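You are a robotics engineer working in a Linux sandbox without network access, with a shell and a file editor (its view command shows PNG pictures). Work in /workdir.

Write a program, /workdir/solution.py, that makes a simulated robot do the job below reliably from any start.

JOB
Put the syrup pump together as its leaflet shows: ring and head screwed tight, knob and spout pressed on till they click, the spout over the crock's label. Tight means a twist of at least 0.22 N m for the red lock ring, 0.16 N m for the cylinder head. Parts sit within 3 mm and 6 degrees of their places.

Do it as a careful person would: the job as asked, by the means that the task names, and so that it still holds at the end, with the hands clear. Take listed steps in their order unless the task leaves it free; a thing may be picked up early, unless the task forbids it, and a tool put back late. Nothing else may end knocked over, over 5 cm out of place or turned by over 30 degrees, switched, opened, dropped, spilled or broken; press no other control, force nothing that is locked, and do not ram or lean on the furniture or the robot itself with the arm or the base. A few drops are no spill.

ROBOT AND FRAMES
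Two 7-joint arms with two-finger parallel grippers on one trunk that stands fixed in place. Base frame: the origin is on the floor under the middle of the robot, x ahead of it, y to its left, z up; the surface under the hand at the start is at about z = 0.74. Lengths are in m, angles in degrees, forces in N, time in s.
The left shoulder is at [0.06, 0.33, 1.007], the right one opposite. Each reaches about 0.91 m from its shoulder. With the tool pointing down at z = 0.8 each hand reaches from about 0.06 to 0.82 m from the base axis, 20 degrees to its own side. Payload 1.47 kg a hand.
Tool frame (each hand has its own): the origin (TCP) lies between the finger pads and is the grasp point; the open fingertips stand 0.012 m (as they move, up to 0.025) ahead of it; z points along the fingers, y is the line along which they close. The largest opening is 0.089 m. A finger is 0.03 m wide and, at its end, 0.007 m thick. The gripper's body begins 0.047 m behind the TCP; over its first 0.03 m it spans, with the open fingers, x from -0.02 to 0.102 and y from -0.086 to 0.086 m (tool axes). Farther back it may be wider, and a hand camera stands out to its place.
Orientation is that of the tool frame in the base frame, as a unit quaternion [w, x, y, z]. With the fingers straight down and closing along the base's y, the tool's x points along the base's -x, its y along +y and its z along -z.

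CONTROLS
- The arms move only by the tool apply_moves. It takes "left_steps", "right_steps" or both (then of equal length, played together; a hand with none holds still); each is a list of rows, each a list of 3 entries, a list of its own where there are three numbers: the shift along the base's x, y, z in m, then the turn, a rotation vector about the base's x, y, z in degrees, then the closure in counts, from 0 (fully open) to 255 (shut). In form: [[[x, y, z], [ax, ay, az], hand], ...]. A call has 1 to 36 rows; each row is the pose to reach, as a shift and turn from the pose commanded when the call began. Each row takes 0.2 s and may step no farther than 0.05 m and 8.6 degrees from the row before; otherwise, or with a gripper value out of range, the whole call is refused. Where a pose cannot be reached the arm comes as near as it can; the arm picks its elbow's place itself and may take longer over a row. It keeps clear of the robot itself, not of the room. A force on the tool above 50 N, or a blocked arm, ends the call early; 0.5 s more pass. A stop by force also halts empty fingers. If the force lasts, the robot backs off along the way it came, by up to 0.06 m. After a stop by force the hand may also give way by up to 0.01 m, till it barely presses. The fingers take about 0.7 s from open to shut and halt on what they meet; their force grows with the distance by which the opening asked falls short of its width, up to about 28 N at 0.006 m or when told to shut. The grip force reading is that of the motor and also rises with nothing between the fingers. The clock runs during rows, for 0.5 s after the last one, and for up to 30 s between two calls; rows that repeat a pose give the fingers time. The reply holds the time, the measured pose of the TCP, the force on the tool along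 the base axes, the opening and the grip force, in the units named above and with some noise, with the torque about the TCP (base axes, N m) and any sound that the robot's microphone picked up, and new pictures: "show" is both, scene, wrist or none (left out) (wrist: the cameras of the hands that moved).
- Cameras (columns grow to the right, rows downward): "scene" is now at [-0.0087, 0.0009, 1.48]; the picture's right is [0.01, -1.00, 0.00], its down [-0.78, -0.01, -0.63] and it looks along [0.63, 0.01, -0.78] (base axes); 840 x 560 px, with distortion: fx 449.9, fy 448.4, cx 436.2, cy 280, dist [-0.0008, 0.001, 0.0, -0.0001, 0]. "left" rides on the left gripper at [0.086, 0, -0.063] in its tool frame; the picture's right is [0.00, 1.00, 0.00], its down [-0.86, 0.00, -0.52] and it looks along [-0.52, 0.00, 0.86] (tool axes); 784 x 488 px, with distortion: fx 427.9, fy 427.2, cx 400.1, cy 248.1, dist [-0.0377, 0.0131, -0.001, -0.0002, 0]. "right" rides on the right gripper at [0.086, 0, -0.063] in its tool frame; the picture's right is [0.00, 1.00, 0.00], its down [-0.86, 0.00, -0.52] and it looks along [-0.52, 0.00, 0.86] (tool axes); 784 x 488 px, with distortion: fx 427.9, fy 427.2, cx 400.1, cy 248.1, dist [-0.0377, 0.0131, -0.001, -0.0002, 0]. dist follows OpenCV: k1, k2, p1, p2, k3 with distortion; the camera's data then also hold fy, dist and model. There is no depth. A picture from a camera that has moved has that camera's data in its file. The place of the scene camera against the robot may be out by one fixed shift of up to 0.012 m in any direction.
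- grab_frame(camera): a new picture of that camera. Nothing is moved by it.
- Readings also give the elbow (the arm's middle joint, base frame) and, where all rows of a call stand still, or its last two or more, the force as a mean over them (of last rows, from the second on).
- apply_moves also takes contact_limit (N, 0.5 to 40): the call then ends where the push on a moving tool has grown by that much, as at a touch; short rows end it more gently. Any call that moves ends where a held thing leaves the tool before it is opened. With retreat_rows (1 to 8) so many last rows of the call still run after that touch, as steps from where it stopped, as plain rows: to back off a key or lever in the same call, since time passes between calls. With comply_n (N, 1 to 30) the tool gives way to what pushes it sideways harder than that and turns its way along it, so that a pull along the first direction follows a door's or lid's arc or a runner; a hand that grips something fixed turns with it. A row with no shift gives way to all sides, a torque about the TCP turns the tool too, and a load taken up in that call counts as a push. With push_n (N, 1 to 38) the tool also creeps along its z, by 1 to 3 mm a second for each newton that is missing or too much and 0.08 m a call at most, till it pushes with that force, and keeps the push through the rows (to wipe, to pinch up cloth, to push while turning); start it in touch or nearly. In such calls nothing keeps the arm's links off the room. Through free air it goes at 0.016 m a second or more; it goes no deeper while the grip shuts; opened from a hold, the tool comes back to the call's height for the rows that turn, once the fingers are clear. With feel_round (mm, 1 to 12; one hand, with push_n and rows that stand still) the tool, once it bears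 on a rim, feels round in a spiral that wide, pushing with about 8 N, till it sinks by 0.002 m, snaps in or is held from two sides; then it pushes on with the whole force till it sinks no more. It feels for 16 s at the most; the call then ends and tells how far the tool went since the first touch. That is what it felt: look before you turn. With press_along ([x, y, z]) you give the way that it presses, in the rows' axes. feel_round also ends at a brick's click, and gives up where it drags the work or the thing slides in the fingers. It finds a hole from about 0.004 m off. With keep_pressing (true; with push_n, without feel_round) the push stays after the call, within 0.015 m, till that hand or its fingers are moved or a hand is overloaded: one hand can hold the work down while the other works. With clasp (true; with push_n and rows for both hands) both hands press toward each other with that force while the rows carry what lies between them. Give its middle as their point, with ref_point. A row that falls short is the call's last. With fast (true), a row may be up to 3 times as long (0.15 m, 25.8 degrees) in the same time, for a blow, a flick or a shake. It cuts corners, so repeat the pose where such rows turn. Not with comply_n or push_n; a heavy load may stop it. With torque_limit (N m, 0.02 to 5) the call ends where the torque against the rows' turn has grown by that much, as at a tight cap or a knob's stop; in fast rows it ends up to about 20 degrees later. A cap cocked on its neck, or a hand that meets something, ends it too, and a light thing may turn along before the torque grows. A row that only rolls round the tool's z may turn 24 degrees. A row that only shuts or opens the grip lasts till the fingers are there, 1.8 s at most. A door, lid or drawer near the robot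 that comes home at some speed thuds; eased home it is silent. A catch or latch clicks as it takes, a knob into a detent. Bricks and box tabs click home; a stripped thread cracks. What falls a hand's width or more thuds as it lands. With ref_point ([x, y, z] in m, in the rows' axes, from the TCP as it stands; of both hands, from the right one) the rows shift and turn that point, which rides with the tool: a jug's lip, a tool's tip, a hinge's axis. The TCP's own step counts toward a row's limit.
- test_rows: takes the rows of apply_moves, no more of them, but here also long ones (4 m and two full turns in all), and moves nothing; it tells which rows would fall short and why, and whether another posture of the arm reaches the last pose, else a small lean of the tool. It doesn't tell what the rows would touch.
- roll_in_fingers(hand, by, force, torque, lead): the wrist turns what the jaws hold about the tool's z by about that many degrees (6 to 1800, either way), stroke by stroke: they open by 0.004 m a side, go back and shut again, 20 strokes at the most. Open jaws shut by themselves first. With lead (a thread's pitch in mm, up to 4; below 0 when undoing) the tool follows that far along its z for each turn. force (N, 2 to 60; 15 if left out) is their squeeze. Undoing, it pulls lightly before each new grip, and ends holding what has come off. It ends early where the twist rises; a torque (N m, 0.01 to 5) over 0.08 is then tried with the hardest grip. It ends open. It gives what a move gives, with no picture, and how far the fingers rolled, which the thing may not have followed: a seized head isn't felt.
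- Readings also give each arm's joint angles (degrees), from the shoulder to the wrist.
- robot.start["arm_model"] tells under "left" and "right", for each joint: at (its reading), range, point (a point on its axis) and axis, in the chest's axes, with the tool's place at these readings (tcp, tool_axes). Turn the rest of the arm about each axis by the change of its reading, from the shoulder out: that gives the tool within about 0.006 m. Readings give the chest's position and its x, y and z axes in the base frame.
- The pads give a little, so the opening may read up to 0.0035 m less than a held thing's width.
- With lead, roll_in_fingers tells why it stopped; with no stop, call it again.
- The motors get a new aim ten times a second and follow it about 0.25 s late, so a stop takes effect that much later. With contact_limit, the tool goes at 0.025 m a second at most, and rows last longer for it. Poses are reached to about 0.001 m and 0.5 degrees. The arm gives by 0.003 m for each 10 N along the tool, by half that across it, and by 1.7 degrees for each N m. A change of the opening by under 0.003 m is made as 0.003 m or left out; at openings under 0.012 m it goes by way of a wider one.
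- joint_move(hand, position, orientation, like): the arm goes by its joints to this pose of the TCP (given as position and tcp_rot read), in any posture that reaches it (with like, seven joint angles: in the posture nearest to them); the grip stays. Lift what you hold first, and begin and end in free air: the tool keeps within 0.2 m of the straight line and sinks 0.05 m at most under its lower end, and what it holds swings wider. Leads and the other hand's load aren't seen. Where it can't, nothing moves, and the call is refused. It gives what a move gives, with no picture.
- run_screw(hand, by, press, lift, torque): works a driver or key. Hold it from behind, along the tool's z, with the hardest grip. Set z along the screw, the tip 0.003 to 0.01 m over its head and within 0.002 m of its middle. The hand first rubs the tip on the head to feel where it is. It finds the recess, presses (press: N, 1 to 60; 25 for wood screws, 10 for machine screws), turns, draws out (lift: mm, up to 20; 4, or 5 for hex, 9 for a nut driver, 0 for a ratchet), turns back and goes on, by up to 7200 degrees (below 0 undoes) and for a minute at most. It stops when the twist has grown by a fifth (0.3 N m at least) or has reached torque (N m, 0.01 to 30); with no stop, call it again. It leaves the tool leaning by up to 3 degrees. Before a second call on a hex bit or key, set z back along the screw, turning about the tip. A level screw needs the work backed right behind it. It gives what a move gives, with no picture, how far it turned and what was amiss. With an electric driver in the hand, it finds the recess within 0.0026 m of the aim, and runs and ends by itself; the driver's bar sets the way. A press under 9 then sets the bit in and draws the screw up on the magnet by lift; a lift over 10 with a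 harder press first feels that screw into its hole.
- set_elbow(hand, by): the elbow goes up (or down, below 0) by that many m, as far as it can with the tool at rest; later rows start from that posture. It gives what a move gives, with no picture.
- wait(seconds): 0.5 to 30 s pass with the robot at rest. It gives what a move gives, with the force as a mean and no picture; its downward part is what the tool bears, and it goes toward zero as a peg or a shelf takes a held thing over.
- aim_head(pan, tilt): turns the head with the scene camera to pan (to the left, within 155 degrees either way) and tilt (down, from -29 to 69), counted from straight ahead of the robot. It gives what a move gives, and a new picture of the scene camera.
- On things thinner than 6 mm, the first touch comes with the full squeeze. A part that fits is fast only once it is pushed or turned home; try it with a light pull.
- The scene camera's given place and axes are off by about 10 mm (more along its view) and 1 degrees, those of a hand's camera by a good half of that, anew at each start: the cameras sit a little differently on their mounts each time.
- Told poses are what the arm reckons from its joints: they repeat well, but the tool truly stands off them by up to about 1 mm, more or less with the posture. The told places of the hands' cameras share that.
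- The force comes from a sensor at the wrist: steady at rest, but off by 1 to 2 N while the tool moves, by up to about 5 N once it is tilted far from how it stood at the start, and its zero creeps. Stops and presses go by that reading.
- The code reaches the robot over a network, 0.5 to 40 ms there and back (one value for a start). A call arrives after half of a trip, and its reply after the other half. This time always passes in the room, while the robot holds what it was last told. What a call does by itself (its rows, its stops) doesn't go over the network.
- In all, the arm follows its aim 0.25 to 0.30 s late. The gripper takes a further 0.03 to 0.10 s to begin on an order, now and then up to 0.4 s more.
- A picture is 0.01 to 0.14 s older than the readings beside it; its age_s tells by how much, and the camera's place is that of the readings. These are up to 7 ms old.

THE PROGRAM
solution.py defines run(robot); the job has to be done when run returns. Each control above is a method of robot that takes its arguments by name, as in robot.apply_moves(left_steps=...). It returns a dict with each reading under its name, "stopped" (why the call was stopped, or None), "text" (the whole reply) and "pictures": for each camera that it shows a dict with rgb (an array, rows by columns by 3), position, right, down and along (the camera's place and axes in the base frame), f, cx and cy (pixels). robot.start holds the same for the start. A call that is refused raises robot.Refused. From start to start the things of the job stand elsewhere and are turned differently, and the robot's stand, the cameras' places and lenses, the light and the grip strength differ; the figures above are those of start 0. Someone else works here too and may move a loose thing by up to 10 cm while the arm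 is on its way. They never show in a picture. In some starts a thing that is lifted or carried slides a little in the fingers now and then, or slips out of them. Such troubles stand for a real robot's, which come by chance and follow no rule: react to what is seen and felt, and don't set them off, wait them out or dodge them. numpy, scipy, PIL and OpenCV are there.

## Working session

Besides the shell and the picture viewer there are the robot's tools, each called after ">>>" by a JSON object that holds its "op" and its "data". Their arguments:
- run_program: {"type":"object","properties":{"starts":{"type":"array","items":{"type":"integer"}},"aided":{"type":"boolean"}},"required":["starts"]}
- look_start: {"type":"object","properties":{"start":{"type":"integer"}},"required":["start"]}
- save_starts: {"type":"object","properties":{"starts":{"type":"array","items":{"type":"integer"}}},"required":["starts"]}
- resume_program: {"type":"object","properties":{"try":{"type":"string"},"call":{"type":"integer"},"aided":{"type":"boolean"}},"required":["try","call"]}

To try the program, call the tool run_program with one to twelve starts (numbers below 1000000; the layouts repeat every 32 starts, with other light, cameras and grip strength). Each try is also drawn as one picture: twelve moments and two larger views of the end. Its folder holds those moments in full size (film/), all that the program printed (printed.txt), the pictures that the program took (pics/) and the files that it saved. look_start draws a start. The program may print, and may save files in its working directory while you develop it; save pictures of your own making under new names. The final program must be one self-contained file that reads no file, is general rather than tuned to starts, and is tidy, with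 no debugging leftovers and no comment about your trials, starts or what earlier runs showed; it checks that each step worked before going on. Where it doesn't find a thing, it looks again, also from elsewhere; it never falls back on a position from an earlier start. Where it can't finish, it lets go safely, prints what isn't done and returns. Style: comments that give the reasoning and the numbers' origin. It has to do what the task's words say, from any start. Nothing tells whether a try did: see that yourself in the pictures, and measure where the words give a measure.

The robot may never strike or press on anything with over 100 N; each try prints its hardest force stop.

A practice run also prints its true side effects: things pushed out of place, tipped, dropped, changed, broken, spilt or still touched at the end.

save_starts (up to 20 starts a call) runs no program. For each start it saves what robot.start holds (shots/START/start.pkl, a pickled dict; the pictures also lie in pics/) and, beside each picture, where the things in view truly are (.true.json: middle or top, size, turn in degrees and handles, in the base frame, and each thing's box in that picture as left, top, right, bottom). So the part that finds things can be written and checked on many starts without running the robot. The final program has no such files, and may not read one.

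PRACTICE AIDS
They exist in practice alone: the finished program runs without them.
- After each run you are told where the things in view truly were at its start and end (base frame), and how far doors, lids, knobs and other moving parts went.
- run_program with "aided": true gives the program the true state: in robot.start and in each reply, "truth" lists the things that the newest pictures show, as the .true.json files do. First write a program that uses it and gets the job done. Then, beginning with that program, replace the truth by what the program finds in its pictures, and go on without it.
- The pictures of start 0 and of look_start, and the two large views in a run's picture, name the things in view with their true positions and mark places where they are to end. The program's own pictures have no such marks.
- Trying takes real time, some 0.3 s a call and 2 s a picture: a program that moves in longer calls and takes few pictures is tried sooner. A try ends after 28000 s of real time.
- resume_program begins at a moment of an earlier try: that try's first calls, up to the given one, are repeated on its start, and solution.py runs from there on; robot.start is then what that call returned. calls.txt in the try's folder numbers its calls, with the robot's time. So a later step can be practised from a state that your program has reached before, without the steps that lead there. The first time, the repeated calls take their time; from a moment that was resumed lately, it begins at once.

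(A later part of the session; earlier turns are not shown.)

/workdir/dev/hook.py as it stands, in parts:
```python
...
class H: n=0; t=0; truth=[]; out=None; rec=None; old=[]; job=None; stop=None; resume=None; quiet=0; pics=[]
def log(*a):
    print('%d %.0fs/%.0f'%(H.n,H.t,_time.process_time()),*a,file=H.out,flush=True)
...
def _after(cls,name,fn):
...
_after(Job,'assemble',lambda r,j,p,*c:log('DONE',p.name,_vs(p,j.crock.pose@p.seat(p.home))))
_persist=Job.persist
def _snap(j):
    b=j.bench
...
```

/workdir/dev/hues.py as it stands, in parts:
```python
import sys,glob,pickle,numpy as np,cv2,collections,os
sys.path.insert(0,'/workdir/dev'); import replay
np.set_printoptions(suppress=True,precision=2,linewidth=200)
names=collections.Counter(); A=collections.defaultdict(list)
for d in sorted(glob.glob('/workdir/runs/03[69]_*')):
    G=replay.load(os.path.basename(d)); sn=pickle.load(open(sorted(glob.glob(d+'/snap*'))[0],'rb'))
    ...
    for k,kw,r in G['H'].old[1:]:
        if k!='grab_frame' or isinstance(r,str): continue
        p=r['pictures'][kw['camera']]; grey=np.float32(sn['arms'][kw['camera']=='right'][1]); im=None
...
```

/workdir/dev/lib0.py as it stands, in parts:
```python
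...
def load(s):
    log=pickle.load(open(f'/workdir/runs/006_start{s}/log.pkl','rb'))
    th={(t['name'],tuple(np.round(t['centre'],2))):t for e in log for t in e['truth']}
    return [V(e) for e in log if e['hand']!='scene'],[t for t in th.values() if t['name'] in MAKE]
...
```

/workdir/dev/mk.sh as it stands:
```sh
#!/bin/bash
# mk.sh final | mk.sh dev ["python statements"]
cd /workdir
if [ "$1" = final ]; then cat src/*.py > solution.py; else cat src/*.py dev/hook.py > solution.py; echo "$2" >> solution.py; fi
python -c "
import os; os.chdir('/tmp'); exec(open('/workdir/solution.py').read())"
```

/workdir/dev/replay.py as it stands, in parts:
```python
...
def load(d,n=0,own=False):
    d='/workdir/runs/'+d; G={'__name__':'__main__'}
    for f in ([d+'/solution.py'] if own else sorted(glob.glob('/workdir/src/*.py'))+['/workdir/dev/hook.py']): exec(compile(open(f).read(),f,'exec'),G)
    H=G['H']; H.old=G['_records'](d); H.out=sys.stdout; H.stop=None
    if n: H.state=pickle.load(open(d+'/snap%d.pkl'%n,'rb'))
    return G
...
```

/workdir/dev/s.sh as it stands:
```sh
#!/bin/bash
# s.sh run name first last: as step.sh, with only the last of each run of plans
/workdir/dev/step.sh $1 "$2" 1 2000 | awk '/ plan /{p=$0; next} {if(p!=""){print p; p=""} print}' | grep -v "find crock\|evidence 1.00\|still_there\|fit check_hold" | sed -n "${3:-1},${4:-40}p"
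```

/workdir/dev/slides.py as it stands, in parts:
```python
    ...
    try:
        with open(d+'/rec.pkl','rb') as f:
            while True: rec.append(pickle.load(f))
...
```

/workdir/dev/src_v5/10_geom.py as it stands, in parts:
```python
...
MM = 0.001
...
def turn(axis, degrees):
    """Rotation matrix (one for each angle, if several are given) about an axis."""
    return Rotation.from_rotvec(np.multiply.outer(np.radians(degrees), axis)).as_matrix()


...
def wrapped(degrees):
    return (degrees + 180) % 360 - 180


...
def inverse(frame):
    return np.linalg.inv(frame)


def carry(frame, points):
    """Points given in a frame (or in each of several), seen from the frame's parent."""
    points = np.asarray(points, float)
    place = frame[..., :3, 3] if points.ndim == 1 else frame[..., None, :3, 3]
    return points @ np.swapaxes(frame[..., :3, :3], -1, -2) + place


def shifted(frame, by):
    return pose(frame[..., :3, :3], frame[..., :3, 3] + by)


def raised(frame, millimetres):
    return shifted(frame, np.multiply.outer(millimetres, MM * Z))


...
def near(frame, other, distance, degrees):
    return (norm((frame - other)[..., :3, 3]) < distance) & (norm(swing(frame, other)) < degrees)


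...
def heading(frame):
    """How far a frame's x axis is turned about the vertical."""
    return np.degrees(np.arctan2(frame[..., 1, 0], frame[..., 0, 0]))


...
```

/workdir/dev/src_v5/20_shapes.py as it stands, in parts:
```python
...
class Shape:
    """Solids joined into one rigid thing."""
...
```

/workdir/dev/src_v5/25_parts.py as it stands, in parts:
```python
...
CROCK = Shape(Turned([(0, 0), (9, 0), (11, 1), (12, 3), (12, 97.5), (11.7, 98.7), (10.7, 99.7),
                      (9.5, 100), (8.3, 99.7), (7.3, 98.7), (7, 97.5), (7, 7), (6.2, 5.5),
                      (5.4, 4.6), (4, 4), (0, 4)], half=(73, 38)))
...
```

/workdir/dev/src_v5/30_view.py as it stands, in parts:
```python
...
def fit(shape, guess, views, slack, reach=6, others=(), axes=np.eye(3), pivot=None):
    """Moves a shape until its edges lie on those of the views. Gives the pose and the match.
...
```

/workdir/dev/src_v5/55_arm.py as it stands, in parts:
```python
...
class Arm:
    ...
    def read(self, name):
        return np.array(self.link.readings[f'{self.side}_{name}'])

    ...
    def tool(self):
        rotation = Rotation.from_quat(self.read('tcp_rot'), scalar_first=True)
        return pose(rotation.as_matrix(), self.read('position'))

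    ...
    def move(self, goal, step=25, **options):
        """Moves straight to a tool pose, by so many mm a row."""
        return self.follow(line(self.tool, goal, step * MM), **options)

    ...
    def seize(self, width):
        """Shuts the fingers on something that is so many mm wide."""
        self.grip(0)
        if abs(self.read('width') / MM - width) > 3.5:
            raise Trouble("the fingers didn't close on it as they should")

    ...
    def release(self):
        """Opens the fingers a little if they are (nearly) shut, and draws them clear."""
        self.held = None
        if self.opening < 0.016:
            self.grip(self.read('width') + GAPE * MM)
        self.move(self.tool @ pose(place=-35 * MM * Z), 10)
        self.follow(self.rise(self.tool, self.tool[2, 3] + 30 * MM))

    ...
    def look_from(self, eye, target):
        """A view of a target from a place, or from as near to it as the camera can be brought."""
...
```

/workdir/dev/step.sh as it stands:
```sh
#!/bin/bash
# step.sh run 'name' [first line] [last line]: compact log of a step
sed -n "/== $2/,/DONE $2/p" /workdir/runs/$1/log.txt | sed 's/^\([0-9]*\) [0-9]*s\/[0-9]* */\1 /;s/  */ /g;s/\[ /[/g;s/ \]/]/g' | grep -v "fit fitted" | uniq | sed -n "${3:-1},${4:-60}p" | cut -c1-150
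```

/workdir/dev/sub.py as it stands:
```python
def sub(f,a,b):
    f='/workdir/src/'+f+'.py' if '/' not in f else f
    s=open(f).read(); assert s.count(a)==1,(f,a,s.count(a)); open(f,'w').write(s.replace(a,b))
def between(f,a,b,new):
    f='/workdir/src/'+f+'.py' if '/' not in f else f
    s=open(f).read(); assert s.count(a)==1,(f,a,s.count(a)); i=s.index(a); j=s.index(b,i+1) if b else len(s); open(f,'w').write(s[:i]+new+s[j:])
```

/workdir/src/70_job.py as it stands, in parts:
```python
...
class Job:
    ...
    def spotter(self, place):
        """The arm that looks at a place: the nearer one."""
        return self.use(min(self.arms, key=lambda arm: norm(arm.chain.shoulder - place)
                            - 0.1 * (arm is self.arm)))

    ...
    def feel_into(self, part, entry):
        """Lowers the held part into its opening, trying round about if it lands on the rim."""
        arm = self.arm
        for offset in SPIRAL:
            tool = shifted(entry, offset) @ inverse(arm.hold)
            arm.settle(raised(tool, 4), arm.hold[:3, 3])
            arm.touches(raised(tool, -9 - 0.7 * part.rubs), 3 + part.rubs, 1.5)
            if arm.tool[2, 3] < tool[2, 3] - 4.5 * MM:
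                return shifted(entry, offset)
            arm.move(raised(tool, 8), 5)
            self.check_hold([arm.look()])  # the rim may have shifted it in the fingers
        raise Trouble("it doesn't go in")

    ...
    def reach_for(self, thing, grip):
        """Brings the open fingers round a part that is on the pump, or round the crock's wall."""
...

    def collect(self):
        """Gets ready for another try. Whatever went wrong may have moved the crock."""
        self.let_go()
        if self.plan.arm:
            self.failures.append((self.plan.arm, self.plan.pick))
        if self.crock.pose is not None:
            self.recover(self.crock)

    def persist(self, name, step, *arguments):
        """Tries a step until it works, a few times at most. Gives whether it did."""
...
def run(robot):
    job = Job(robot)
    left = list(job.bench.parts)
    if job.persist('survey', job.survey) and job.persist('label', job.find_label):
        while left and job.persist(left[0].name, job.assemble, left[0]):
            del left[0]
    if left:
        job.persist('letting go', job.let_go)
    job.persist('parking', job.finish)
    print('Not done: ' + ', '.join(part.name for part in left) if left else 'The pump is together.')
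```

>>> {"op": "run_program", "data": {"starts": [124,132,136,127,130,131,137,139,140,141,142,147], "aided": true}}

```text
start 124: the program ran to its end; ended at 1204 s after 739 calls; force stops 0; side effects: none; picture: runs/041_start124/film.png
truly, at the start (base frame, m): syrup crock middle [0.68, 0.002, 0.79], turned 98.0 degrees; pump body middle [0.632, 0.143, 0.804], turned -90.0 degrees; crock cover middle [0.71, 0.268, 0.748], turned -92.0 degrees; large valve ball middle [0.531, -0.041, 0.749], turned 92.0 degrees; small valve ball middle [0.534, -0.149, 0.754], turned 1.0 degrees; pump spring middle [0.468, -0.035, 0.775], turned -55.0 degrees; plunger middle [0.634, -0.119, 0.795], turned 168.0 degrees; portion collar middle [0.836, -0.263, 0.746], turned 89.0 degrees; portion collar middle [0.459, -0.263, 0.746], turned 172.0 degrees; red lock ring middle [0.486, 0.048, 0.746], turned -118.0 degrees; cylinder head middle [0.566, 0.241, 0.748], turned 90.0 degrees; pump knob middle [0.897, -0.149, 0.753], turned -159.0 degrees; pump spout middle [0.591, -0.245, 0.775], turned -90.0 degrees; crumb pan middle [0.5, -0.45, 0.749], turned -90.0 degrees; drying board middle [0.615, -0.18, 0.754], turned -90.0 degrees; black roller middle [0.675, -0.355, 0.765], turned -90.0 degrees
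truly, at the end (base frame, m): syrup crock middle [0.682, 0.001, 0.79], turned 98.0 degrees; pump body middle [0.683, -0.001, 0.81], turned 98.0 degrees; crock cover middle [0.683, -0.001, 0.848], turned 98.0 degrees; small valve ball middle [0.732, 0.005, 0.859], turned 11.0 degrees; plunger middle [0.643, -0.007, 0.887], turned -164.0 degrees; portion collar middle [0.643, -0.007, 0.898], turned 101.0 degrees; portion collar middle [0.643, -0.007, 0.886], turned 77.0 degrees; red lock ring middle [0.643, -0.007, 0.849], turned 174.0 degrees; cylinder head middle [0.643, -0.007, 0.872], turned 140.0 degrees; pump knob middle [0.643, -0.007, 0.937], turned 158.0 degrees; pump spout middle [0.764, 0.011, 0.885], turned 98.0 degrees; brass thumb nut middle [0.48, -0.592, 0.748], turned -90.0 degrees; crumb pan middle [0.5, -0.45, 0.749], turned -90.0 degrees; brass thumb nut middle [0.48, -0.654, 0.748], turned -90.0 degrees; green nozzle cap middle [0.48, -0.716, 0.75], turned -90.0 degrees; black thumb nut middle [0.615, 0.662, 0.822], turned -90.0 degrees
The pump is together.

start 132: the program ran to its end; ended at 1332 s after 809 calls; force stops 0; side effects: none; picture: runs/041_start132/film.png
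truly, at the start (base frame, m): syrup crock middle [0.613, 0.067, 0.79], turned -89.0 degrees; pump body middle [0.72, 0.187, 0.804], turned -97.0 degrees; crock cover middle [0.595, 0.346, 0.748], turned -104.0 degrees; large valve ball middle [0.796, 0.056, 0.749], turned 49.0 degrees; small valve ball middle [0.671, -0.241, 0.746], turned 74.0 degrees; pump spring middle [0.443, 0.082, 0.775], turned 8.0 degrees; plunger middle [0.515, -0.166, 0.795], turned 3.0 degrees; portion collar middle [0.746, 0.044, 0.746], turned 118.0 degrees; portion collar middle [0.523, -0.235, 0.752], turned 95.0 degrees; red lock ring middle [0.426, 0.208, 0.746], turned 4.0 degrees; cylinder head middle [0.413, 0.312, 0.748], turned -142.0 degrees; pump knob middle [0.722, -0.133, 0.761], turned -138.0 degrees; pump spout middle [0.442, -0.121, 0.752], turned 26.0 degrees; drying board middle [0.615, -0.13, 0.754], turned -90.0 degrees; crumb pan middle [0.5, -0.4, 0.749], turned -90.0 degrees; black roller middle [0.675, -0.305, 0.765], turned -90.0 degrees
truly, at the end (base frame, m): syrup crock middle [0.535, 0.064, 0.79], turned -91.0 degrees; pump body middle [0.533, 0.066, 0.81], turned -91.0 degrees; crock cover middle [0.534, 0.066, 0.848], turned -90.0 degrees; small valve ball middle [0.482, 0.066, 0.859], turned 126.0 degrees; plunger middle [0.574, 0.065, 0.887], turned 12.0 degrees; portion collar middle [0.574, 0.065, 0.886], turned -148.0 degrees; portion collar middle [0.574, 0.065, 0.898], turned -66.0 degrees; red lock ring middle [0.573, 0.065, 0.849], turned -78.0 degrees; cylinder head middle [0.573, 0.065, 0.872], turned -162.0 degrees; pump knob middle [0.574, 0.065, 0.937], turned -154.0 degrees; pump spout middle [0.451, 0.067, 0.885], turned -91.0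 degrees; brass thumb nut middle [0.48, -0.542, 0.748], turned -90.0 degrees; brass thumb nut middle [0.48, -0.604, 0.748], turned -90.0 degrees; crumb pan middle [0.5, -0.4, 0.749], turned -90.0 degrees; green nozzle cap middle [0.48, -0.666, 0.75], turned -90.0 degrees; nozzle holder middle [0.48, -0.735, 0.753], turned -90.0 degrees
small ball: no hand can get at it
The pump is together.

start 136: the program ran to its end; ended at 1328 s after 837 calls; force stops 0; side effects: none; picture: runs/041_start136/film.png
truly, at the start (base frame, m): syrup crock middle [0.659, 0.147, 0.79], turned -88.0 degrees; pump body middle [0.696, 0.303, 0.804], turned -90.0 degrees; crock cover middle [0.684, 0.459, 0.748], turned -103.0 degrees; large valve ball middle [0.512, 0.213, 0.749], turned 165.0 degrees; small valve ball middle [0.788, 0.189, 0.746], turned 123.0 degrees; pump spring middle [0.764, -0.162, 0.772], turned -30.0 degrees; plunger middle [0.785, 0.138, 0.787], turned -171.0 degrees; portion collar middle [0.496, -0.155, 0.746], turned 24.0 degrees; portion collar middle [0.488, -0.094, 0.746], turned -74.0 degrees; red lock ring middle [0.537, 0.324, 0.746], turned -154.0 degrees; cylinder head middle [0.527, 0.439, 0.748], turned -52.0 degrees; pump knob middle [0.494, 0.011, 0.753], turned 14.0 degrees; pump spout middle [0.641, -0.095, 0.775], turned -90.0 degrees; drying board middle [0.665, -0.03, 0.754], turned -90.0 degrees; crumb pan middle [0.55, -0.3, 0.749], turned -90.0 degrees; black roller middle [0.725, -0.206, 0.765], turned -90.0 degrees
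truly, at the end (base frame, m): syrup crock middle [0.626, 0.146, 0.79], turned -90.0 degrees; pump body middle [0.625, 0.147, 0.81], turned -91.0 degrees; crock cover middle [0.625, 0.146, 0.848], turned -91.0 degrees; plunger middle [0.665, 0.146, 0.887], turned -159.0 degrees; portion collar middle [0.665, 0.146, 0.898], turned -1.0 degrees; portion collar middle [0.665, 0.146, 0.886], turned -166.0 degrees; red lock ring middle [0.665, 0.146, 0.849], turned -80.0 degrees; cylinder head middle [0.665, 0.146, 0.872], turned -23.0 degrees; pump knob middle [0.665, 0.146, 0.937], turned 102.0 degrees; pump spout middle [0.542, 0.148, 0.885], turned -91.0 degrees; brass thumb nut middle [0.53, -0.504, 0.748], turned -90.0 degrees; green nozzle cap middle [0.53, -0.566, 0.75], turned -90.0 degrees; brass thumb nut middle [0.53, -0.442, 0.748], turned -90.0 degrees; batter nozzle middle [0.53, -0.635, 0.769], turned -90.0 degrees; nozzle holder middle [0.53, -0.635, 0.753], turned -90.0 degrees; blue spacer middle [0.515, -0.725, 0.756], turned -90.0 degrees
spring: the fingers came down on something
The pump is together.

start 127: the program ran to its end; ended at 1217 s after 706 calls; force stops 0; side effects: none; picture: runs/041_start127/film.png
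truly, at the start (base frame, m): syrup crock middle [0.444, 0.15, 0.79], turned 82.0 degrees; pump body middle [0.526, 0.291, 0.804], turned -77.0 degrees; crock cover middle [0.558, 0.459, 0.748], turned -98.0 degrees; large valve ball middle [0.346, -0.081, 0.749], turned 176.0 degrees; small valve ball middle [0.711, -0.01, 0.746], turned 163.0 degrees; pump spring middle [0.572, 0.106, 0.775], turned -36.0 degrees; plunger middle [0.35, 0.039, 0.787], turned 60.0 degrees; portion collar middle [0.677, 0.247, 0.746], turned -46.0 degrees; portion collar middle [0.552, 0.04, 0.754], turned -105.0 degrees; red lock ring middle [0.363, 0.268, 0.746], turned -104.0 degrees; cylinder head middle [0.369, 0.451, 0.748], turned 47.0 degrees; pump knob middle [0.694, 0.142, 0.753], turned 117.0 degrees; pump spout middle [0.491, -0.095, 0.775], turned -90.0 degrees; drying board middle [0.515, -0.03, 0.754], turned -90.0 degrees; black roller middle [0.575, -0.205, 0.765], turned -90.0 degrees; crumb pan middle [0.4, -0.3, 0.749], turned -90.0 degrees
truly, at the end (base frame, m): syrup crock middle [0.444, 0.15, 0.79], turned 82.0 degrees; pump body middle [0.442, 0.152, 0.81], turned 82.0 degrees; crock cover middle [0.441, 0.153, 0.848], turned 82.0 degrees; plunger middle [0.403, 0.157, 0.887], turned -57.0 degrees; portion collar middle [0.404, 0.156, 0.898], turned 52.0 degrees; portion collar middle [0.404, 0.156, 0.886], turned -82.0 degrees; red lock ring middle [0.403, 0.158, 0.849], turned -14.0 degrees; cylinder head middle [0.403, 0.158, 0.872], turned -60.0 degrees; pump knob middle [0.403, 0.157, 0.937], turned -32.0 degrees; pump spout middle [0.524, 0.14, 0.885], turned 81.0 degrees; brass thumb nut middle [0.38, -0.504, 0.748], turned -90.0 degrees;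 green nozzle cap middle [0.38, -0.566, 0.75], turned -90.0 degrees; brass thumb nut middle [0.38, -0.442, 0.748], turned -90.0 degrees; batter nozzle middle [0.38, -0.635, 0.769], turned -90.0 degrees; nozzle holder middle [0.38, -0.635, 0.753], turned -90.0 degrees; roller frame middle [0.525, -0.56, 0.806], turned -90.0 degrees
The pump is together.

start 130: the program ran to its end; ended at 1618 s after 1076 calls; force stops 0; side effects: none; picture: runs/041_start130/film.png
truly, at the start (base frame, m): syrup crock middle [0.518, -0.029, 0.79], turned -92.0 degrees; pump body middle [0.622, 0.099, 0.804], turned -91.0 degrees; crock cover middle [0.569, 0.25, 0.748], turned -75.0 degrees; large valve ball middle [0.666, 0.005, 0.749], turned 122.0 degrees; small valve ball middle [0.335, -0.163, 0.746], turned 23.0 degrees; pump spring middle [0.488, -0.287, 0.783], turned 176.0 degrees; plunger middle [0.439, -0.316, 0.795], turned 90.0 degrees; portion collar middle [0.357, -0.083, 0.746], turned -176.0 degrees; portion collar middle [0.607, -0.222, 0.754], turned 145.0 degrees; red lock ring middle [0.381, 0.094, 0.746], turned 27.0 degrees; cylinder head middle [0.384, 0.236, 0.748], turned 34.0 degrees; pump knob middle [0.372, -0.018, 0.753], turned 126.0 degrees; pump spout middle [0.686, -0.113, 0.752], turned 14.0 degrees; drying board middle [0.515, -0.23, 0.754], turned -90.0 degrees; black roller middle [0.575, -0.405, 0.765], turned -90.0 degrees; red roller middle [0.575, -0.467, 0.765], turned -90.0 degrees
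truly, at the end (base frame, m): syrup crock middle [0.52, -0.046, 0.79], turned -81.0 degrees; pump body middle [0.518, -0.046, 0.81], turned -79.0 degrees; crock cover middle [0.518, -0.046, 0.848], turned -79.0 degrees; large valve ball middle [0.557, -0.039, 0.771], turned -21.0 degrees; small valve ball middle [0.469, -0.054, 0.859], turned -147.0 degrees; plunger middle [0.557, -0.038, 0.887], turned 6.0 degrees; portion collar middle [0.558, -0.038, 0.886], turned -85.0 degrees; portion collar middle [0.557, -0.039, 0.898], turned -147.0 degrees; red lock ring middle [0.557, -0.039, 0.849], turned 116.0 degrees; cylinder head middle [0.557, -0.039, 0.872], turned 100.0 degrees; pump knob middle [0.557, -0.038, 0.937], turned 138.0 degrees; pump spout middle [0.437, -0.062, 0.885], turned -79.0 degrees; crumb pan middle [0.4, -0.5, 0.749], turned -90.0 degrees; black thumb nut middle [0.515, 0.612, 0.822], turned -90.0 degrees; brass thumb nut middle [0.38, -0.642, 0.748], turned -90.0 degrees; brass thumb nut middle [0.38, -0.704, 0.748], turned -90.0 degrees
pump body: it slipped out of the fingers
spring: it doesn't go in
The pump is together.

start 131: the program ran to its end; ended at 1244 s after 723 calls; force stops 0; side effects: none; picture: runs/041_start131/film.png
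truly, at the start (base frame, m): syrup crock middle [0.59, 0.149, 0.79], turned -95.0 degrees; pump body middle [0.651, 0.276, 0.804], turned 98.0 degrees; crock cover middle [0.639, 0.426, 0.748], turned -95.0 degrees; large valve ball middle [0.489, 0.0, 0.757], turned -70.0 degrees; small valve ball middle [0.474, 0.09, 0.746], turned -173.0 degrees; pump spring middle [0.736, -0.051, 0.775], turned 103.0 degrees; plunger middle [0.693, -0.107, 0.795], turned -13.0 degrees; portion collar middle [0.381, 0.06, 0.746], turned -151.0 degrees; portion collar middle [0.66, -0.043, 0.754], turned -95.0 degrees; red lock ring middle [0.467, 0.258, 0.746], turned 11.0 degrees; cylinder head middle [0.412, 0.339, 0.748], turned -102.0 degrees; pump knob middle [0.718, 0.012, 0.753], turned -45.0 degrees; pump spout middle [0.535, -0.108, 0.775], turned -90.0 degrees; drying board middle [0.558, -0.043, 0.754], turned -90.0 degrees; crumb pan middle [0.45, -0.3, 0.749], turned -90.0 degrees; black roller middle [0.625, -0.205, 0.765], turned -90.0 degrees
truly, at the end (base frame, m): syrup crock middle [0.591, 0.148, 0.79], turned -95.0 degrees; pump body middle [0.589, 0.148, 0.81], turned -97.0 degrees; crock cover middle [0.588, 0.148, 0.848], turned -96.0 degrees; plunger middle [0.629, 0.143, 0.887], turned 105.0 degrees; portion collar middle [0.629, 0.143, 0.898], turned 168.0 degrees; portion collar middle [0.629, 0.143, 0.886], turned -114.0 degrees; red lock ring middle [0.629, 0.143, 0.849], turned -22.0 degrees; cylinder head middle [0.629, 0.143, 0.872], turned 170.0 degrees; pump knob middle [0.629, 0.143, 0.937], turned 46.0 degrees; pump spout middle [0.508, 0.158, 0.885], turned -97.0 degrees; brass thumb nut middle [0.43, -0.504, 0.748], turned -90.0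 degrees; green nozzle cap middle [0.43, -0.566, 0.75], turned -90.0 degrees; brass thumb nut middle [0.43, -0.442, 0.748], turned -90.0 degrees; batter nozzle middle [0.43, -0.635, 0.769], turned -90.0 degrees; nozzle holder middle [0.43, -0.635, 0.753], turned -90.0 degrees; blue spacer middle [0.415, -0.725, 0.756], turned -90.0 degrees
The pump is together.

start 137: the program ran to its end; ended at 1106 s after 715 calls; force stops 0; side effects: none; picture: runs/041_start137/film.png
truly, at the start (base frame, m): syrup crock middle [0.57, 0.073, 0.79], turned -84.0 degrees; pump body middle [0.602, 0.207, 0.804], turned -89.0 degrees; crock cover middle [0.66, 0.352, 0.748], turned -92.0 degrees; large valve ball middle [0.682, -0.098, 0.757], turned -150.0 degrees; small valve ball middle [0.718, -0.122, 0.754], turned -36.0 degrees; pump spring middle [0.71, 0.099, 0.775], turned -177.0 degrees; plunger middle [0.61, -0.119, 0.795], turned -107.0 degrees; portion collar middle [0.432, -0.213, 0.746], turned -39.0 degrees; portion collar middle [0.442, -0.006, 0.746], turned -160.0 degrees; red lock ring middle [0.423, 0.191, 0.746], turned 9.0 degrees; cylinder head middle [0.411, 0.108, 0.748], turned 5.0 degrees; pump knob middle [0.505, -0.16, 0.761], turned 38.0 degrees; pump spout middle [0.592, -0.191, 0.775], turned -92.0 degrees; crumb pan middle [0.45, -0.4, 0.749], turned -90.0 degrees; black roller middle [0.625, -0.305, 0.765], turned -90.0 degrees; drying board middle [0.617, -0.127, 0.754], turned -92.0 degrees
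truly, at the end (base frame, m): syrup crock middle [0.571, 0.074, 0.79], turned -84.0 degrees; pump body middle [0.569, 0.072, 0.81], turned -84.0 degrees; crock cover middle [0.569, 0.072, 0.848], turned -85.0 degrees; small valve ball middle [0.519, 0.066, 0.859], turned 98.0 degrees; plunger middle [0.608, 0.076, 0.887], turned 10.0 degrees; portion collar middle [0.609, 0.076, 0.886], turned -102.0 degrees; portion collar middle [0.608, 0.076, 0.898], turned -69.0 degrees; red lock ring middle [0.609, 0.076, 0.849], turned 107.0 degrees; cylinder head middle [0.609, 0.076, 0.872], turned -147.0 degrees; pump knob middle [0.608, 0.076, 0.937], turned 36.0 degrees; pump spout middle [0.487, 0.064, 0.885], turned -84.0 degrees; brass thumb nut middle [0.43, -0.542, 0.748], turned -90.0 degrees; brass thumb nut middle [0.43, -0.604, 0.748], turned -90.0 degrees; crumb pan middle [0.45, -0.4, 0.749], turned -90.0 degrees; green nozzle cap middle [0.43, -0.666, 0.75], turned -90.0 degrees; black thumb nut middle [0.565, 0.712, 0.822], turned -90.0 degrees
The pump is together.

start 139: the program ran to its end; ended at 1279 s after 784 calls; force stops 0; side effects: none; picture: runs/041_start139/film.png
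truly, at the start (base frame, m): syrup crock middle [0.557, 0.07, 0.79], turned -88.0 degrees; pump body middle [0.646, 0.189, 0.804], turned -88.0 degrees; crock cover middle [0.557, 0.344, 0.748], turned -72.0 degrees; large valve ball middle [0.386, -0.14, 0.749], turned -102.0 degrees; small valve ball middle [0.528, -0.262, 0.746], turned 78.0 degrees; pump spring middle [0.421, -0.264, 0.754], turned 167.0 degrees; plunger middle [0.69, -0.035, 0.795], turned -8.0 degrees; portion collar middle [0.381, 0.08, 0.746], turned -18.0 degrees; portion collar middle [0.517, -0.206, 0.754], turned -161.0 degrees; red lock ring middle [0.399, 0.195, 0.746], turned -90.0 degrees; cylinder head middle [0.4, 0.299, 0.748], turned 160.0 degrees; pump knob middle [0.599, -0.162, 0.761], turned 107.0 degrees; pump spout middle [0.736, -0.195, 0.752], turned 13.0 degrees; drying board middle [0.565, -0.13, 0.754], turned -90.0 degrees; crumb pan middle [0.45, -0.401, 0.749], turned -90.0 degrees; black roller middle [0.625, -0.305, 0.765], turned -90.0 degrees
truly, at the end (base frame, m): syrup crock middle [0.56, 0.069, 0.79], turned -89.0 degrees; pump body middle [0.558, 0.068, 0.81], turned -89.0 degrees; crock cover middle [0.559, 0.068, 0.848], turned -89.0 degrees; small valve ball middle [0.509, 0.068, 0.859], turned -101.0 degrees; plunger middle [0.598, 0.069, 0.887], turned -44.0 degrees; portion collar middle [0.598, 0.07, 0.898], turned 3.0 degrees; portion collar middle [0.599, 0.069, 0.886], turned 106.0 degrees; red lock ring middle [0.598, 0.069, 0.849], turned -77.0 degrees; cylinder head middle [0.598, 0.069, 0.872], turned -77.0 degrees; pump knob middle [0.598, 0.069, 0.937], turned 86.0 degrees; pump spout middle [0.476, 0.067, 0.885], turned -89.0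 degrees; brass thumb nut middle [0.43, -0.542, 0.748], turned -90.0 degrees; brass thumb nut middle [0.43, -0.604, 0.748], turned -90.0 degrees; crumb pan middle [0.45, -0.401, 0.749], turned -90.0 degrees; green nozzle cap middle [0.43, -0.666, 0.75], turned -90.0 degrees; black thumb nut middle [0.565, 0.712, 0.822], turned -90.0 degrees
The pump is together.

start 140: the program ran to its end; ended at 1710 s after 962 calls; force stops 0; side effects: none; picture: runs/041_start140/film.png
truly, at the start (base frame, m): syrup crock middle [0.424, 0.056, 0.79], turned -90.0 degrees; pump body middle [0.43, 0.202, 0.804], turned -88.0 degrees; crock cover middle [0.46, 0.328, 0.748], turned -95.0 degrees; large valve ball middle [0.273, 0.137, 0.749], turned 62.0 degrees; small valve ball middle [0.468, -0.111, 0.754], turned 143.0 degrees; pump spring middle [0.564, 0.159, 0.775], turned -15.0 degrees; plunger middle [0.476, -0.274, 0.774], turned 174.0 degrees; portion collar middle [0.319, -0.214, 0.754], turned 91.0 degrees; portion collar middle [0.248, -0.048, 0.752], turned -36.0 degrees; red lock ring middle [0.285, 0.206, 0.746], turned -90.0 degrees; cylinder head middle [0.291, 0.347, 0.748], turned 7.0 degrees; pump knob middle [0.584, 0.03, 0.753], turned 83.0 degrees; pump spout middle [0.686, -0.184, 0.752], turned 163.0 degrees; drying board middle [0.388, -0.121, 0.754], turned -91.0 degrees; black roller middle [0.475, -0.306, 0.765], turned -90.0 degrees; syrup pump leaflet middle [0.745, 0.112, 0.873], turned -89.0 degrees
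truly, at the end (base frame, m): syrup crock middle [0.424, 0.056, 0.79], turned -90.0 degrees; pump body middle [0.422, 0.056, 0.81], turned -90.0 degrees; crock cover middle [0.422, 0.056, 0.848], turned -90.0 degrees; plunger middle [0.462, 0.056, 0.887], turned 47.0 degrees; portion collar middle [0.462, 0.057, 0.898], turned 7.0 degrees; portion collar middle [0.462, 0.056, 0.886], turned -47.0 degrees; red lock ring middle [0.462, 0.056, 0.849], turned 175.0 degrees; cylinder head middle [0.462, 0.056, 0.872], turned 13.0 degrees; pump knob middle [0.462, 0.056, 0.937], turned 26.0 degrees; pump spout middle [0.34, 0.057, 0.885], turned -91.0 degrees; brass thumb nut middle [0.28, -0.542, 0.748], turned -90.0 degrees; brass thumb nut middle [0.28, -0.604, 0.748], turned -90.0 degrees; black thumb nut middle [0.415, 0.712, 0.822], turned -90.0 degrees; crumb pan middle [0.3, -0.4, 0.749], turned -90.0 degrees; red roller middle [0.475, -0.491, 0.765], turned -90.0 degrees; black roller middle [0.475, -0.429, 0.765], turned -90.0 degrees
cover: it slipped out of the fingers
cover: it slipped out of the fingers
The pump is together.

start 141: the program ran to its end; ended at 1246 s after 780 calls; force stops 0; side effects: none; picture: runs/041_start141/film.png
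truly, at the start (base frame, m): syrup crock middle [0.727, 0.153, 0.79], turned -87.0 degrees; pump body middle [0.704, 0.278, 0.804], turned -93.0 degrees; crock cover middle [0.719, 0.444, 0.748], turned -117.0 degrees; large valve ball middle [0.586, 0.274, 0.749], turned 97.0 degrees; small valve ball middle [0.733, 0.042, 0.754], turned -63.0 degrees; pump spring middle [0.66, 0.025, 0.783], turned 138.0 degrees; plunger middle [0.549, -0.147, 0.787], turned 9.0 degrees; portion collar middle [0.566, 0.147, 0.746], turned -7.0 degrees; red lock ring middle [0.531, 0.284, 0.746], turned -3.0 degrees; cylinder head middle [0.553, 0.362, 0.748], turned -18.0 degrees; pump knob middle [0.87, 0.044, 0.753], turned 81.0 degrees; pump spout middle [0.634, -0.155, 0.752], turned 91.0 degrees; drying board middle [0.715, -0.03, 0.754], turned -90.0 degrees; crumb pan middle [0.6, -0.3, 0.749], turned -90.0 degrees; black roller middle [0.775, -0.205, 0.765], turned -90.0 degrees; red roller middle [0.775, -0.267, 0.765], turned -90.0 degrees
truly, at the end (base frame, m): syrup crock middle [0.652, 0.266, 0.79], turned -92.0 degrees; pump body middle [0.65, 0.265, 0.81], turned -92.0 degrees; crock cover middle [0.65, 0.265, 0.848], turned -92.0 degrees; plunger middle [0.69, 0.264, 0.887], turned -35.0 degrees; portion collar middle [0.69, 0.263, 0.898], turned 85.0 degrees; portion collar middle [0.69, 0.264, 0.886], turned -169.0 degrees; red lock ring middle [0.69, 0.264, 0.849], turned -11.0 degrees; cylinder head middle [0.69, 0.264, 0.872], turned -43.0 degrees; pump knob middle [0.69, 0.264, 0.937], turned 95.0 degrees; pump spout middle [0.568, 0.268, 0.885], turned -92.0 degrees; brass thumb nut middle [0.58, -0.504, 0.748], turned -90.0 degrees; green nozzle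 cap middle [0.58, -0.566, 0.75], turned -90.0 degrees; brass thumb nut middle [0.58, -0.442, 0.748], turned -90.0 degrees; batter nozzle middle [0.58, -0.635, 0.769], turned -90.0 degrees
The pump is together.

start 142: the program ran to its end; ended at 1143 s after 721 calls; force stops 0; side effects: none; picture: runs/041_start142/film.png
truly, at the start (base frame, m): syrup crock middle [0.526, 0.05, 0.79], turned -95.0 degrees; pump body middle [0.504, 0.183, 0.804], turned -98.0 degrees; crock cover middle [0.612, 0.335, 0.748], turned -88.0 degrees; large valve ball middle [0.404, 0.01, 0.749], turned -26.0 degrees; small valve ball middle [0.658, 0.114, 0.746], turned -95.0 degrees; pump spring middle [0.536, -0.121, 0.783], turned -132.0 degrees; plunger middle [0.587, -0.286, 0.78], turned 40.0 degrees; portion collar middle [0.703, -0.229, 0.746], turned 179.0 degrees; portion collar middle [0.334, 0.025, 0.746], turned -62.0 degrees; red lock ring middle [0.472, 0.382, 0.746], turned 10.0 degrees; cylinder head middle [0.373, 0.214, 0.748], turned 1.0 degrees; pump knob middle [0.363, -0.174, 0.757], turned -78.0 degrees; pump spout middle [0.491, -0.195, 0.775], turned -90.0 degrees; drying board middle [0.515, -0.13, 0.754], turned -90.0 degrees; black roller middle [0.575, -0.305, 0.765], turned -90.0 degrees; red roller middle [0.575, -0.367, 0.765], turned -90.0 degrees
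truly, at the end (base frame, m): syrup crock middle [0.528, 0.05, 0.79], turned -95.0 degrees; pump body middle [0.527, 0.051, 0.81], turned -96.0 degrees; crock cover middle [0.528, 0.051, 0.848], turned -96.0 degrees; large valve ball middle [0.567, 0.047, 0.771], turned -119.0 degrees; small valve ball middle [0.479, 0.056, 0.859], turned 78.0 degrees; pump spring middle [0.568, 0.047, 0.805], turned -11.0 degrees; plunger middle [0.568, 0.047, 0.887], turned -103.0 degrees; portion collar middle [0.568, 0.047, 0.898], turned 33.0 degrees; portion collar middle [0.568, 0.047, 0.886], turned 113.0 degrees; red lock ring middle [0.567, 0.047, 0.849], turned -143.0 degrees; cylinder head middle [0.567, 0.047, 0.872], turned -80.0 degrees; pump knob middle [0.568, 0.047, 0.937], turned -144.0 degrees; pump spout middle [0.445, 0.059, 0.885], turned -96.0 degrees; brass thumb nut middle [0.38, -0.542, 0.748], turned -90.0 degrees; brass thumb nut middle [0.38, -0.604, 0.748], turned -90.0 degrees; crumb pan middle [0.4, -0.4, 0.749], turned -90.0 degrees
The pump is together.

start 147: the program ran to its end; ended at 1113 s after 717 calls; force stops 0; side effects: none; picture: runs/041_start147/film.png
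truly, at the start (base frame, m): syrup crock middle [0.586, 0.121, 0.79], turned -88.0 degrees; pump body middle [0.645, 0.255, 0.804], turned -88.0 degrees; crock cover middle [0.509, 0.396, 0.748], turned -82.0 degrees; large valve ball middle [0.721, 0.03, 0.749], turned -51.0 degrees; small valve ball middle [0.605, -0.082, 0.754], turned -31.0 degrees; pump spring middle [0.395, 0.074, 0.775], turned 108.0 degrees; plunger middle [0.55, -0.048, 0.795], turned -20.0 degrees; portion collar middle [0.452, 0.057, 0.746], turned 126.0 degrees; portion collar middle [0.696, -0.042, 0.754], turned 5.0 degrees; red lock ring middle [0.431, 0.164, 0.746], turned 89.0 degrees; cylinder head middle [0.462, 0.281, 0.748], turned -173.0 degrees; pump knob middle [0.626, -0.179, 0.761], turned -11.0 degrees; pump spout middle [0.541, -0.145, 0.775], turned -90.0 degrees; drying board middle [0.565, -0.08, 0.754], turned -90.0 degrees; crumb pan middle [0.45, -0.35, 0.749], turned -90.0 degrees; black roller middle [0.625, -0.255, 0.765], turned -90.0 degrees
truly, at the end (base frame, m): syrup crock middle [0.587, 0.119, 0.79], turned -89.0 degrees; pump body middle [0.586, 0.12, 0.81], turned -90.0 degrees; crock cover middle [0.585, 0.119, 0.848], turned -90.0 degrees; plunger middle [0.626, 0.119, 0.887], turned 79.0 degrees; portion collar middle [0.626, 0.119, 0.886], turned -115.0 degrees; portion collar middle [0.626, 0.119, 0.898], turned -85.0 degrees; red lock ring middle [0.626, 0.119, 0.849], turned -71.0 degrees; cylinder head middle [0.626, 0.119, 0.872], turned -79.0 degrees; pump knob middle [0.626, 0.119, 0.937], turned 42.0 degrees; pump spout middle [0.503, 0.12, 0.885], turned -90.0 degrees; brass thumb nut middle [0.43, -0.492, 0.748], turned -90.0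 degrees; brass thumb nut middle [0.43, -0.554, 0.748], turned -90.0 degrees; green nozzle cap middle [0.43, -0.616, 0.75], turned -90.0 degrees; batter nozzle middle [0.43, -0.685, 0.769], turned -90.0 degrees; crumb pan middle [0.45, -0.35, 0.749], turned -90.0 degrees; nozzle holder middle [0.43, -0.685, 0.753], turned -90.0 degrees
The pump is together.
```

```bash
cd /workdir; export OMP_NUM_THREADS=1 OPENBLAS_NUM_THREADS=1; cat > dev/ends.py <<'E'
"""ends.py glob: the last true offsets of body and cover in the crock's frame"""
import sys,glob,pickle,numpy as np
np.set_printoptions(suppress=True,precision=1)
for d in sorted(glob.glob('/workdir/runs/'+sys.argv[1])):
    T=None; first=None
    try:
        with open(d+'/rec.pkl','rb') as f:
            while True:
                k,kw,r=pickle.load(f)
                if k=='grab_frame':
                    t={x['name']:x for x in r['truth']}
                    if all(n in t for n in('syrup crock','pump body','crock cover')) and t['crock cover']['centre'][2]>.84 and t['crock cover']['centre'][2]<.85: T=t; first=first or t
    except EOFError: pass
    def off(T,n,m='syrup crock'):
        c=T[m]; a=np.radians(c['yaw']-90); v=np.subtract(T[n]['centre'],c['centre'])[:2]*1e3
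        return np.r_[v@[np.cos(a),np.sin(a)],v@[-np.sin(a),np.cos(a)],np.hypot(*v),T[n]['yaw']-c['yaw']]
    print(d[-12:],'first',off(first,'pump body'),'body',off(T,'pump body'),'cover',off(T,'crock cover'),'cover-body',off(T,'crock cover','pump body'))
print(T['pump body'])
E
python dev/ends.py '04[1]*'; python dev/ends.py '039*'
```

```text
041_start124 first [ 1.8 -1.3  2.2 -1. ] body [ 0.7 -2.1  2.2  0. ] cover [ 0.7 -2.1  2.2  0. ] cover-body [0. 0. 0. 0.]
041_start127 first [0. 0. 0. 0.] body [-2.3  1.7  2.8  0. ] cover [-3.4  2.6  4.2  0. ] cover-body [-1.1  0.9  1.4  0. ]
041_start130 first [-1.   1.   1.4  0. ] body [ 2.  -0.3  2.   2. ] cover [ 2.  -0.3  2.   2. ] cover-body [0. 0. 0. 0.]
041_start131 first [1.  0.1 1.  0. ] body [ 2.   0.2  2.  -2. ] cover [ 3.   0.3  3.  -1. ] cover-body [1.  0.1 1.  1. ]
041_start132 first [0. 0. 0. 0.] body [ 2.  -2.   2.8  0. ] cover [ 1.  -2.   2.2  1. ] cover-body [-1. -0.  1.  1.]
041_start136 first [-2.   1.1  2.2  0. ] body [ 1.  -1.   1.4 -1. ] cover [ 1. -0.  1. -1.] cover-body [-0.  1.  1.  0.]
041_start137 first [ 1.9 -1.2  2.2  0. ] body [2.2 1.8 2.8 0. ] cover [ 2.2  1.8  2.8 -1. ] cover-body [ 0.  0.  0. -1.]
041_start139 first [1.1 2.  2.2 0. ] body [2.  1.  2.2 0. ] cover [1.  1.  1.4 0. ] cover-body [-1.  0.  1.  0.]
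041_start140 first [-0. -2.  2.  0.] body [ 2. -0.  2.  0.] cover [ 2. -0.  2.  0.] cover-body [0. 0. 0. 0.]
041_start141 first [1.1 0.9 1.4 0. ] body [2.  1.1 2.2 0. ] cover [2.  1.1 2.2 0. ] cover-body [0. 0. 0. 0.]
041_start142 first [ 0.2 -2.   2.   0. ] body [ 1.1 -0.9  1.4 -1. ] cover [ 0.1 -1.   1.  -1. ] cover-body [-1.  -0.1  1.   0. ]
041_start147 first [0.1 2.  2.  0. ] body [ 1.  -1.   1.4 -1. ] cover [ 2. -0.  2. -1.] cover-body [1.  1.  1.4 0. ]
{'name': 'pump body', 'centre': [0.586, 0.12, 0.81], 'size': [0.086, 0.156, 0.129], 'yaw': -90.0, 'tilt': 0, 'foot_top_z': [0.746, 0.875]}
039_start119 first [0. 0. 0. 0.] body [-1.   0.2  1.   1. ] cover [0. 0. 0. 1.] cover-body [ 1.  -0.2  1.   0. ]
039_start124 first [ 2.  -0.3  2.  -1. ] body [-2.3 -1.7  2.8  0. ] cover [-1.1 -0.9  1.4  0. ] cover-body [1.1 0.9 1.4 0. ]
039_start125 first [-1.1 -0.9  1.4 -1. ] body [ 2.   0.9  2.2 -1. ] cover [ 2.   0.9  2.2 -1. ] cover-body [0. 0. 0. 0.]
039_start126 first [-0. -1.  1.  0.] body [ 2.2 -1.8  2.8  0. ] cover [ 3.2 -1.7  3.6  0. ] cover-body [1.  0.1 1.  0. ]
039_start128 first [-2. -0.  2.  1.] body [2.  0.1 2.  2. ] cover [1. 0. 1. 1.] cover-body [-1.  0.  1. -1.]
039_start129 first [-1.1 -0.8  1.4  0. ] body [ 2.  -0.3  2.  -1. ] cover [ 1.1  0.8  1.4 -1. ] cover-body [-0.9  1.1  1.4  0. ]
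039_start132 first [-1.   1.   1.4  0. ] body [-1.  0.  1.  0.] cover [0. 1. 1. 0.] cover-body [1.  1.  1.4 0. ]
039_start133 first [-2.  0.  2.  0.] body [2.  1.  2.2 0. ] cover [1.  1.  1.4 1. ] cover-body [-1.  0.  1.  1.]
039_start134 first [ 1.1 -0.9  1.4  0. ] body [ 1.1 -0.9  1.4 -1. ] cover [ 1.   0.1  1.  -1. ] cover-body [-0.2  1.   1.   0. ]
039_start135 first [ 2.  -1.1  2.2 -1. ] body [ 0.  0.  0. -2.] cover [ 0.  1.  1. -1.] cover-body [0. 1. 1. 1.]
039_start136 first [-2.   0.1  2.   1. ] body [-1.  0.  1. -1.] cover [-1.  0.  1. -1.] cover-body [0. 0. 0. 0.]
039_start145 first [ 1. -0.  1. -1.] body [ 2.   1.   2.2 -1. ] cover [2.  1.  2.2 0. ] cover-body [0. 0. 0. 1.]
{'name': 'pump body', 'centre': [0.498, 0.112, 0.81], 'size': [0.086, 0.156, 0.129], 'yaw': -90.0, 'tilt': 0, 'foot_top_z': [0.746, 0.875]}
```

```bash
cd /workdir; dev/s.sh 041_start132 'small ball' 1 12| cut -c1-130; grep "find small" runs/041_start132/log.txt | cut -c1-130; dev/s.sh 041_start130 spring 1 16 | cut -c1-130;  dev/s.sh 041_start136 spring 1 12| cut -c1-130
```

```text
266 == small ball
266 plan none
266 bearing w22 0.7 left pad[0. 0. 13.] pick hd-0 ln0 place hd-0 ln0
266 plan none
266 TROUBLE small ball no hand can get at it @ assemble take approach make_plan
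277 == small ball
291 find small ball m0.51 [0.672 -0.24 0.744] hd0.2 ln0.0 err[0.9 1.1 -1.9] true hd-16 ln0
291 plan w13 9.7 right pad[12. -0. 21.] pick hd90 ln7 place hd-75 ln7
297 measure small ball m0.66 [0.671 -0.241 0.746] hd0.1 ln0.0 err[0.1 0.5 -0.1] true hd-16 ln0
297 plan w13 9.5 right pad[12. -0. 21.] pick hd90 ln7 place hd150 ln7
304 touches take False [-0.1 -0.3 -0.4] [0.1 0.1 0.]
306 taken w 0.0128 28.0
50 71s/25   find small ball m0.51 [ 0.671 -0.238  0.747] hd0.2 ln0.0 err[-0.3  3.3  1. ] true hd-16 ln0
291 520s/129   find small ball m0.51 [ 0.672 -0.24   0.744] hd0.2 ln0.0 err[ 0.9  1.1 -1.9] true hd-16 ln0
380 == spring
380 plan w28 1.8 right pad[0. 0. 13.] pick hd-106 ln0 place hd102 ln0
388 measure spring m0.58 [0.488 -0.288 0.783] hd-67.6 ln0.0 err[0.1 -0.8 -0.4] true hd86 ln0
388 plan w28 1.2 right pad[0. 0. 13.] pick hd63 ln0 place hd-78 ln0
393 touches take False [-0.4 0.2 -0.4] [0.2 -0.2 0.4]
395 taken w 0.0279 27.7
402 hold [0.557 -0.032 0.989] hd157.4 ln0.2 err[-0.6 0. 10.2] true hd-77 ln1
402 measure crock m0.53 [0.519 -0.031 0.79] hd177.2 ln0.0 err[1.8 -1.5 0.] true hd178 ln0
404 touches aim False [0.4 -0.1 1.2] [0.1 -0.2 1.7]
406 hold [0.559 -0.033 0.921] hd176.9 ln0.2 err[-0.2 -0.2 10.7] true hd-57 ln0
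406 fit opening_for m0.57 [-0. 0. 0.1] [0. 0.2 -0.2]
411 touches feel_into True [-0.1 0.6 18.4] [0.5 0.5 0.6]
414 hold [0.558 -0.033 0.919] hd177.4 ln0.3 err[-0.8 1.2 8.8] true hd-62 ln4
419 touches feel_into True [0.3 0.4 18.6] [-1.5 0.2 0.9]
422 hold [0.561 -0.033 0.919] hd177.0 ln0.0 err[-0.4 1.4 9.1] true hd-62 ln5
427 touches feel_into True [0.7 1.9 17.8] [0.1 -0.1 0.4]
385 == spring
385 plan w28 8.4 right pad[-0. 0. 18.] pick hd-89 ln26 place hd45 ln30
396 measure spring m0.58 [0.764 -0.163 0.772] hd-89.5 ln54.4 err[-0. -1.5 -0.4] true hd-120 ln54
396 plan w28 6.5 right pad[0. -0. 21.] pick hd-79 ln15 place hd75 ln45
402 touches take True [-1.3 0.3 7.1] [-0.5 0.4 0.]
402 TROUBLE spring the fingers came down on something @ assemble take
415 == spring
415 plan w28 10.2 right pad[0. 0. 22.] pick hd101 ln15 place hd-105 ln45
427 measure spring m0.55 [0.764 -0.16 0.771] hd-90.1 ln56.0 err[-0. -1.9 -0.4] true hd-118 ln57
427 plan w28 9.8 right pad[-5. 0. 22.] pick hd90 ln26 place hd-165 ln30
432 touches take False [-0.2 -0.1 0.2] [-1.3 -0.2 0.]
434 taken w 0.0273 27.8
```

```bash
cd /workdir; export OMP_NUM_THREADS=1 OPENBLAS_NUM_THREADS=1; python - <<'E'
import sys; sys.path.insert(0,'/workdir/dev')
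from sub import sub,between
sub('70_job',"""            if arm.tool[2, 3] < tool[2, 3] - 4.5 * MM:
                return shifted(entry, offset)
            arm.move(raised(tool, 8), 5)
""","""            short = (arm.tool - tool)[2, 3] / MM
            if short < -4.5:
                return shifted(entry, offset)
            if short > 3:  # it met the rim early, so it has slid down in the fingers
                arm.hold = inverse(tool) @ raised(tool @ arm.hold, -short)
            arm.move(raised(tool, 8 + max(short, 0)), 5)
""")
sub('70_job','''    def collect(self):''','''    def off_centre(self):
        """The poses of the pump and of the crock, each by itself, from views of all four walls."""
        now = self.crock.pose
        middle, *eyes = carry(now, [0.06 * Z, *turn(Z, [50, 130, 230, 310]) @ [0.22, 0, 0.3]])
        arm = self.spotter(middle)
        views = [arm.look_from(eye, middle) for eye in eyes]
        pump = Shape(*self.crock.shape.solids[1:])
        return [fit(shape, now, views, (0.02, 0.02, 2, 2, 2, 1), 5, [(other, now)])[0]
                for shape, other in ((pump, CROCK), (CROCK, pump))]

    def centre(self):
        """The work pushes the pump to the end of its play in the crock, nearly 3 mm off its
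        place. So in the end it is slid back to the middle, by the spout's cap.
        """
        spout = self.bench.spout
        for _ in range(3):
            pump, crock = self.off_centre()
            if near(pump, crock, 1.5 * MM, 3):
                return
            arm = self.reach_for(spout, spout.grips[0])
            goal = crock @ inverse(pump) @ arm.tool
            arm.seize(spout.grips[0].width)
            arm.move(raised(goal, 3), 1)
            arm.move(goal, 1)
            arm.release()

    def collect(self):''')
sub('70_job',"""    if left:
        job.persist('letting go', job.let_go)
""","""    if left or not job.persist('centring', job.centre):
        job.persist('letting go', job.let_go)
""")
s=open('/workdir/dev/hook.py').read()
s=s.replace("_persist=Job.persist\n","""def _oc(r,j):
    T={t['name']:t for t in H.all}; c=T['syrup crock']
    log('  OFF seen',((r[0]-r[1])[:3,3]*1e3).round(1),'%.1f'%wrapped(heading(r[0])-heading(r[1])),*[(n,np.r_[np.subtract(T[n]['centre'],c['centre'])[:2]*1e3,T[n]['yaw']-c['yaw']].round().tolist()) for n in('pump body','crock cover')],c['centre'],c['yaw'])
_after(Job,'off_centre',_oc)
_persist=Job.persist
""")
open('/workdir/dev/hook.py','w').write(s)
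E
ls runs/041_start127/snap*; tail -4 runs/041_start127/log.txt; grep -c REFUSED runs/041_start127/log.txt
```

```text
runs/041_start127/snap100.pkl
runs/041_start127/snap141.pkl
runs/041_start127/snap246.pkl
runs/041_start127/snap286.pkl
runs/041_start127/snap323.pkl
runs/041_start127/snap360.pkl
runs/041_start127/snap403.pkl
runs/041_start127/snap50.pkl
runs/041_start127/snap512.pkl
runs/041_start127/snap554.pkl
runs/041_start127/snap56.pkl
runs/041_start127/snap598.pkl
runs/041_start127/snap640.pkl
runs/041_start127/snap704.pkl
704 1199s/218     evidence 1.00
704 1199s/218 DONE spout [0.524 0.142 0.884] hd-7.6 ln0.0 err[ 0.4  1.5 -0.9] true hd-9 ln0
704 1199s/218 == parking
706 1217s/218 END memory 384
0
```

```bash
cd /workdir; sed -i 's/arm.move(raised(goal, 3), 1)/arm.move(raised(goal, 2), 1)/' src/70_job.py; dev/mk.sh dev "H.resume=('041_start127',704)"
```

```text
(no output)
```

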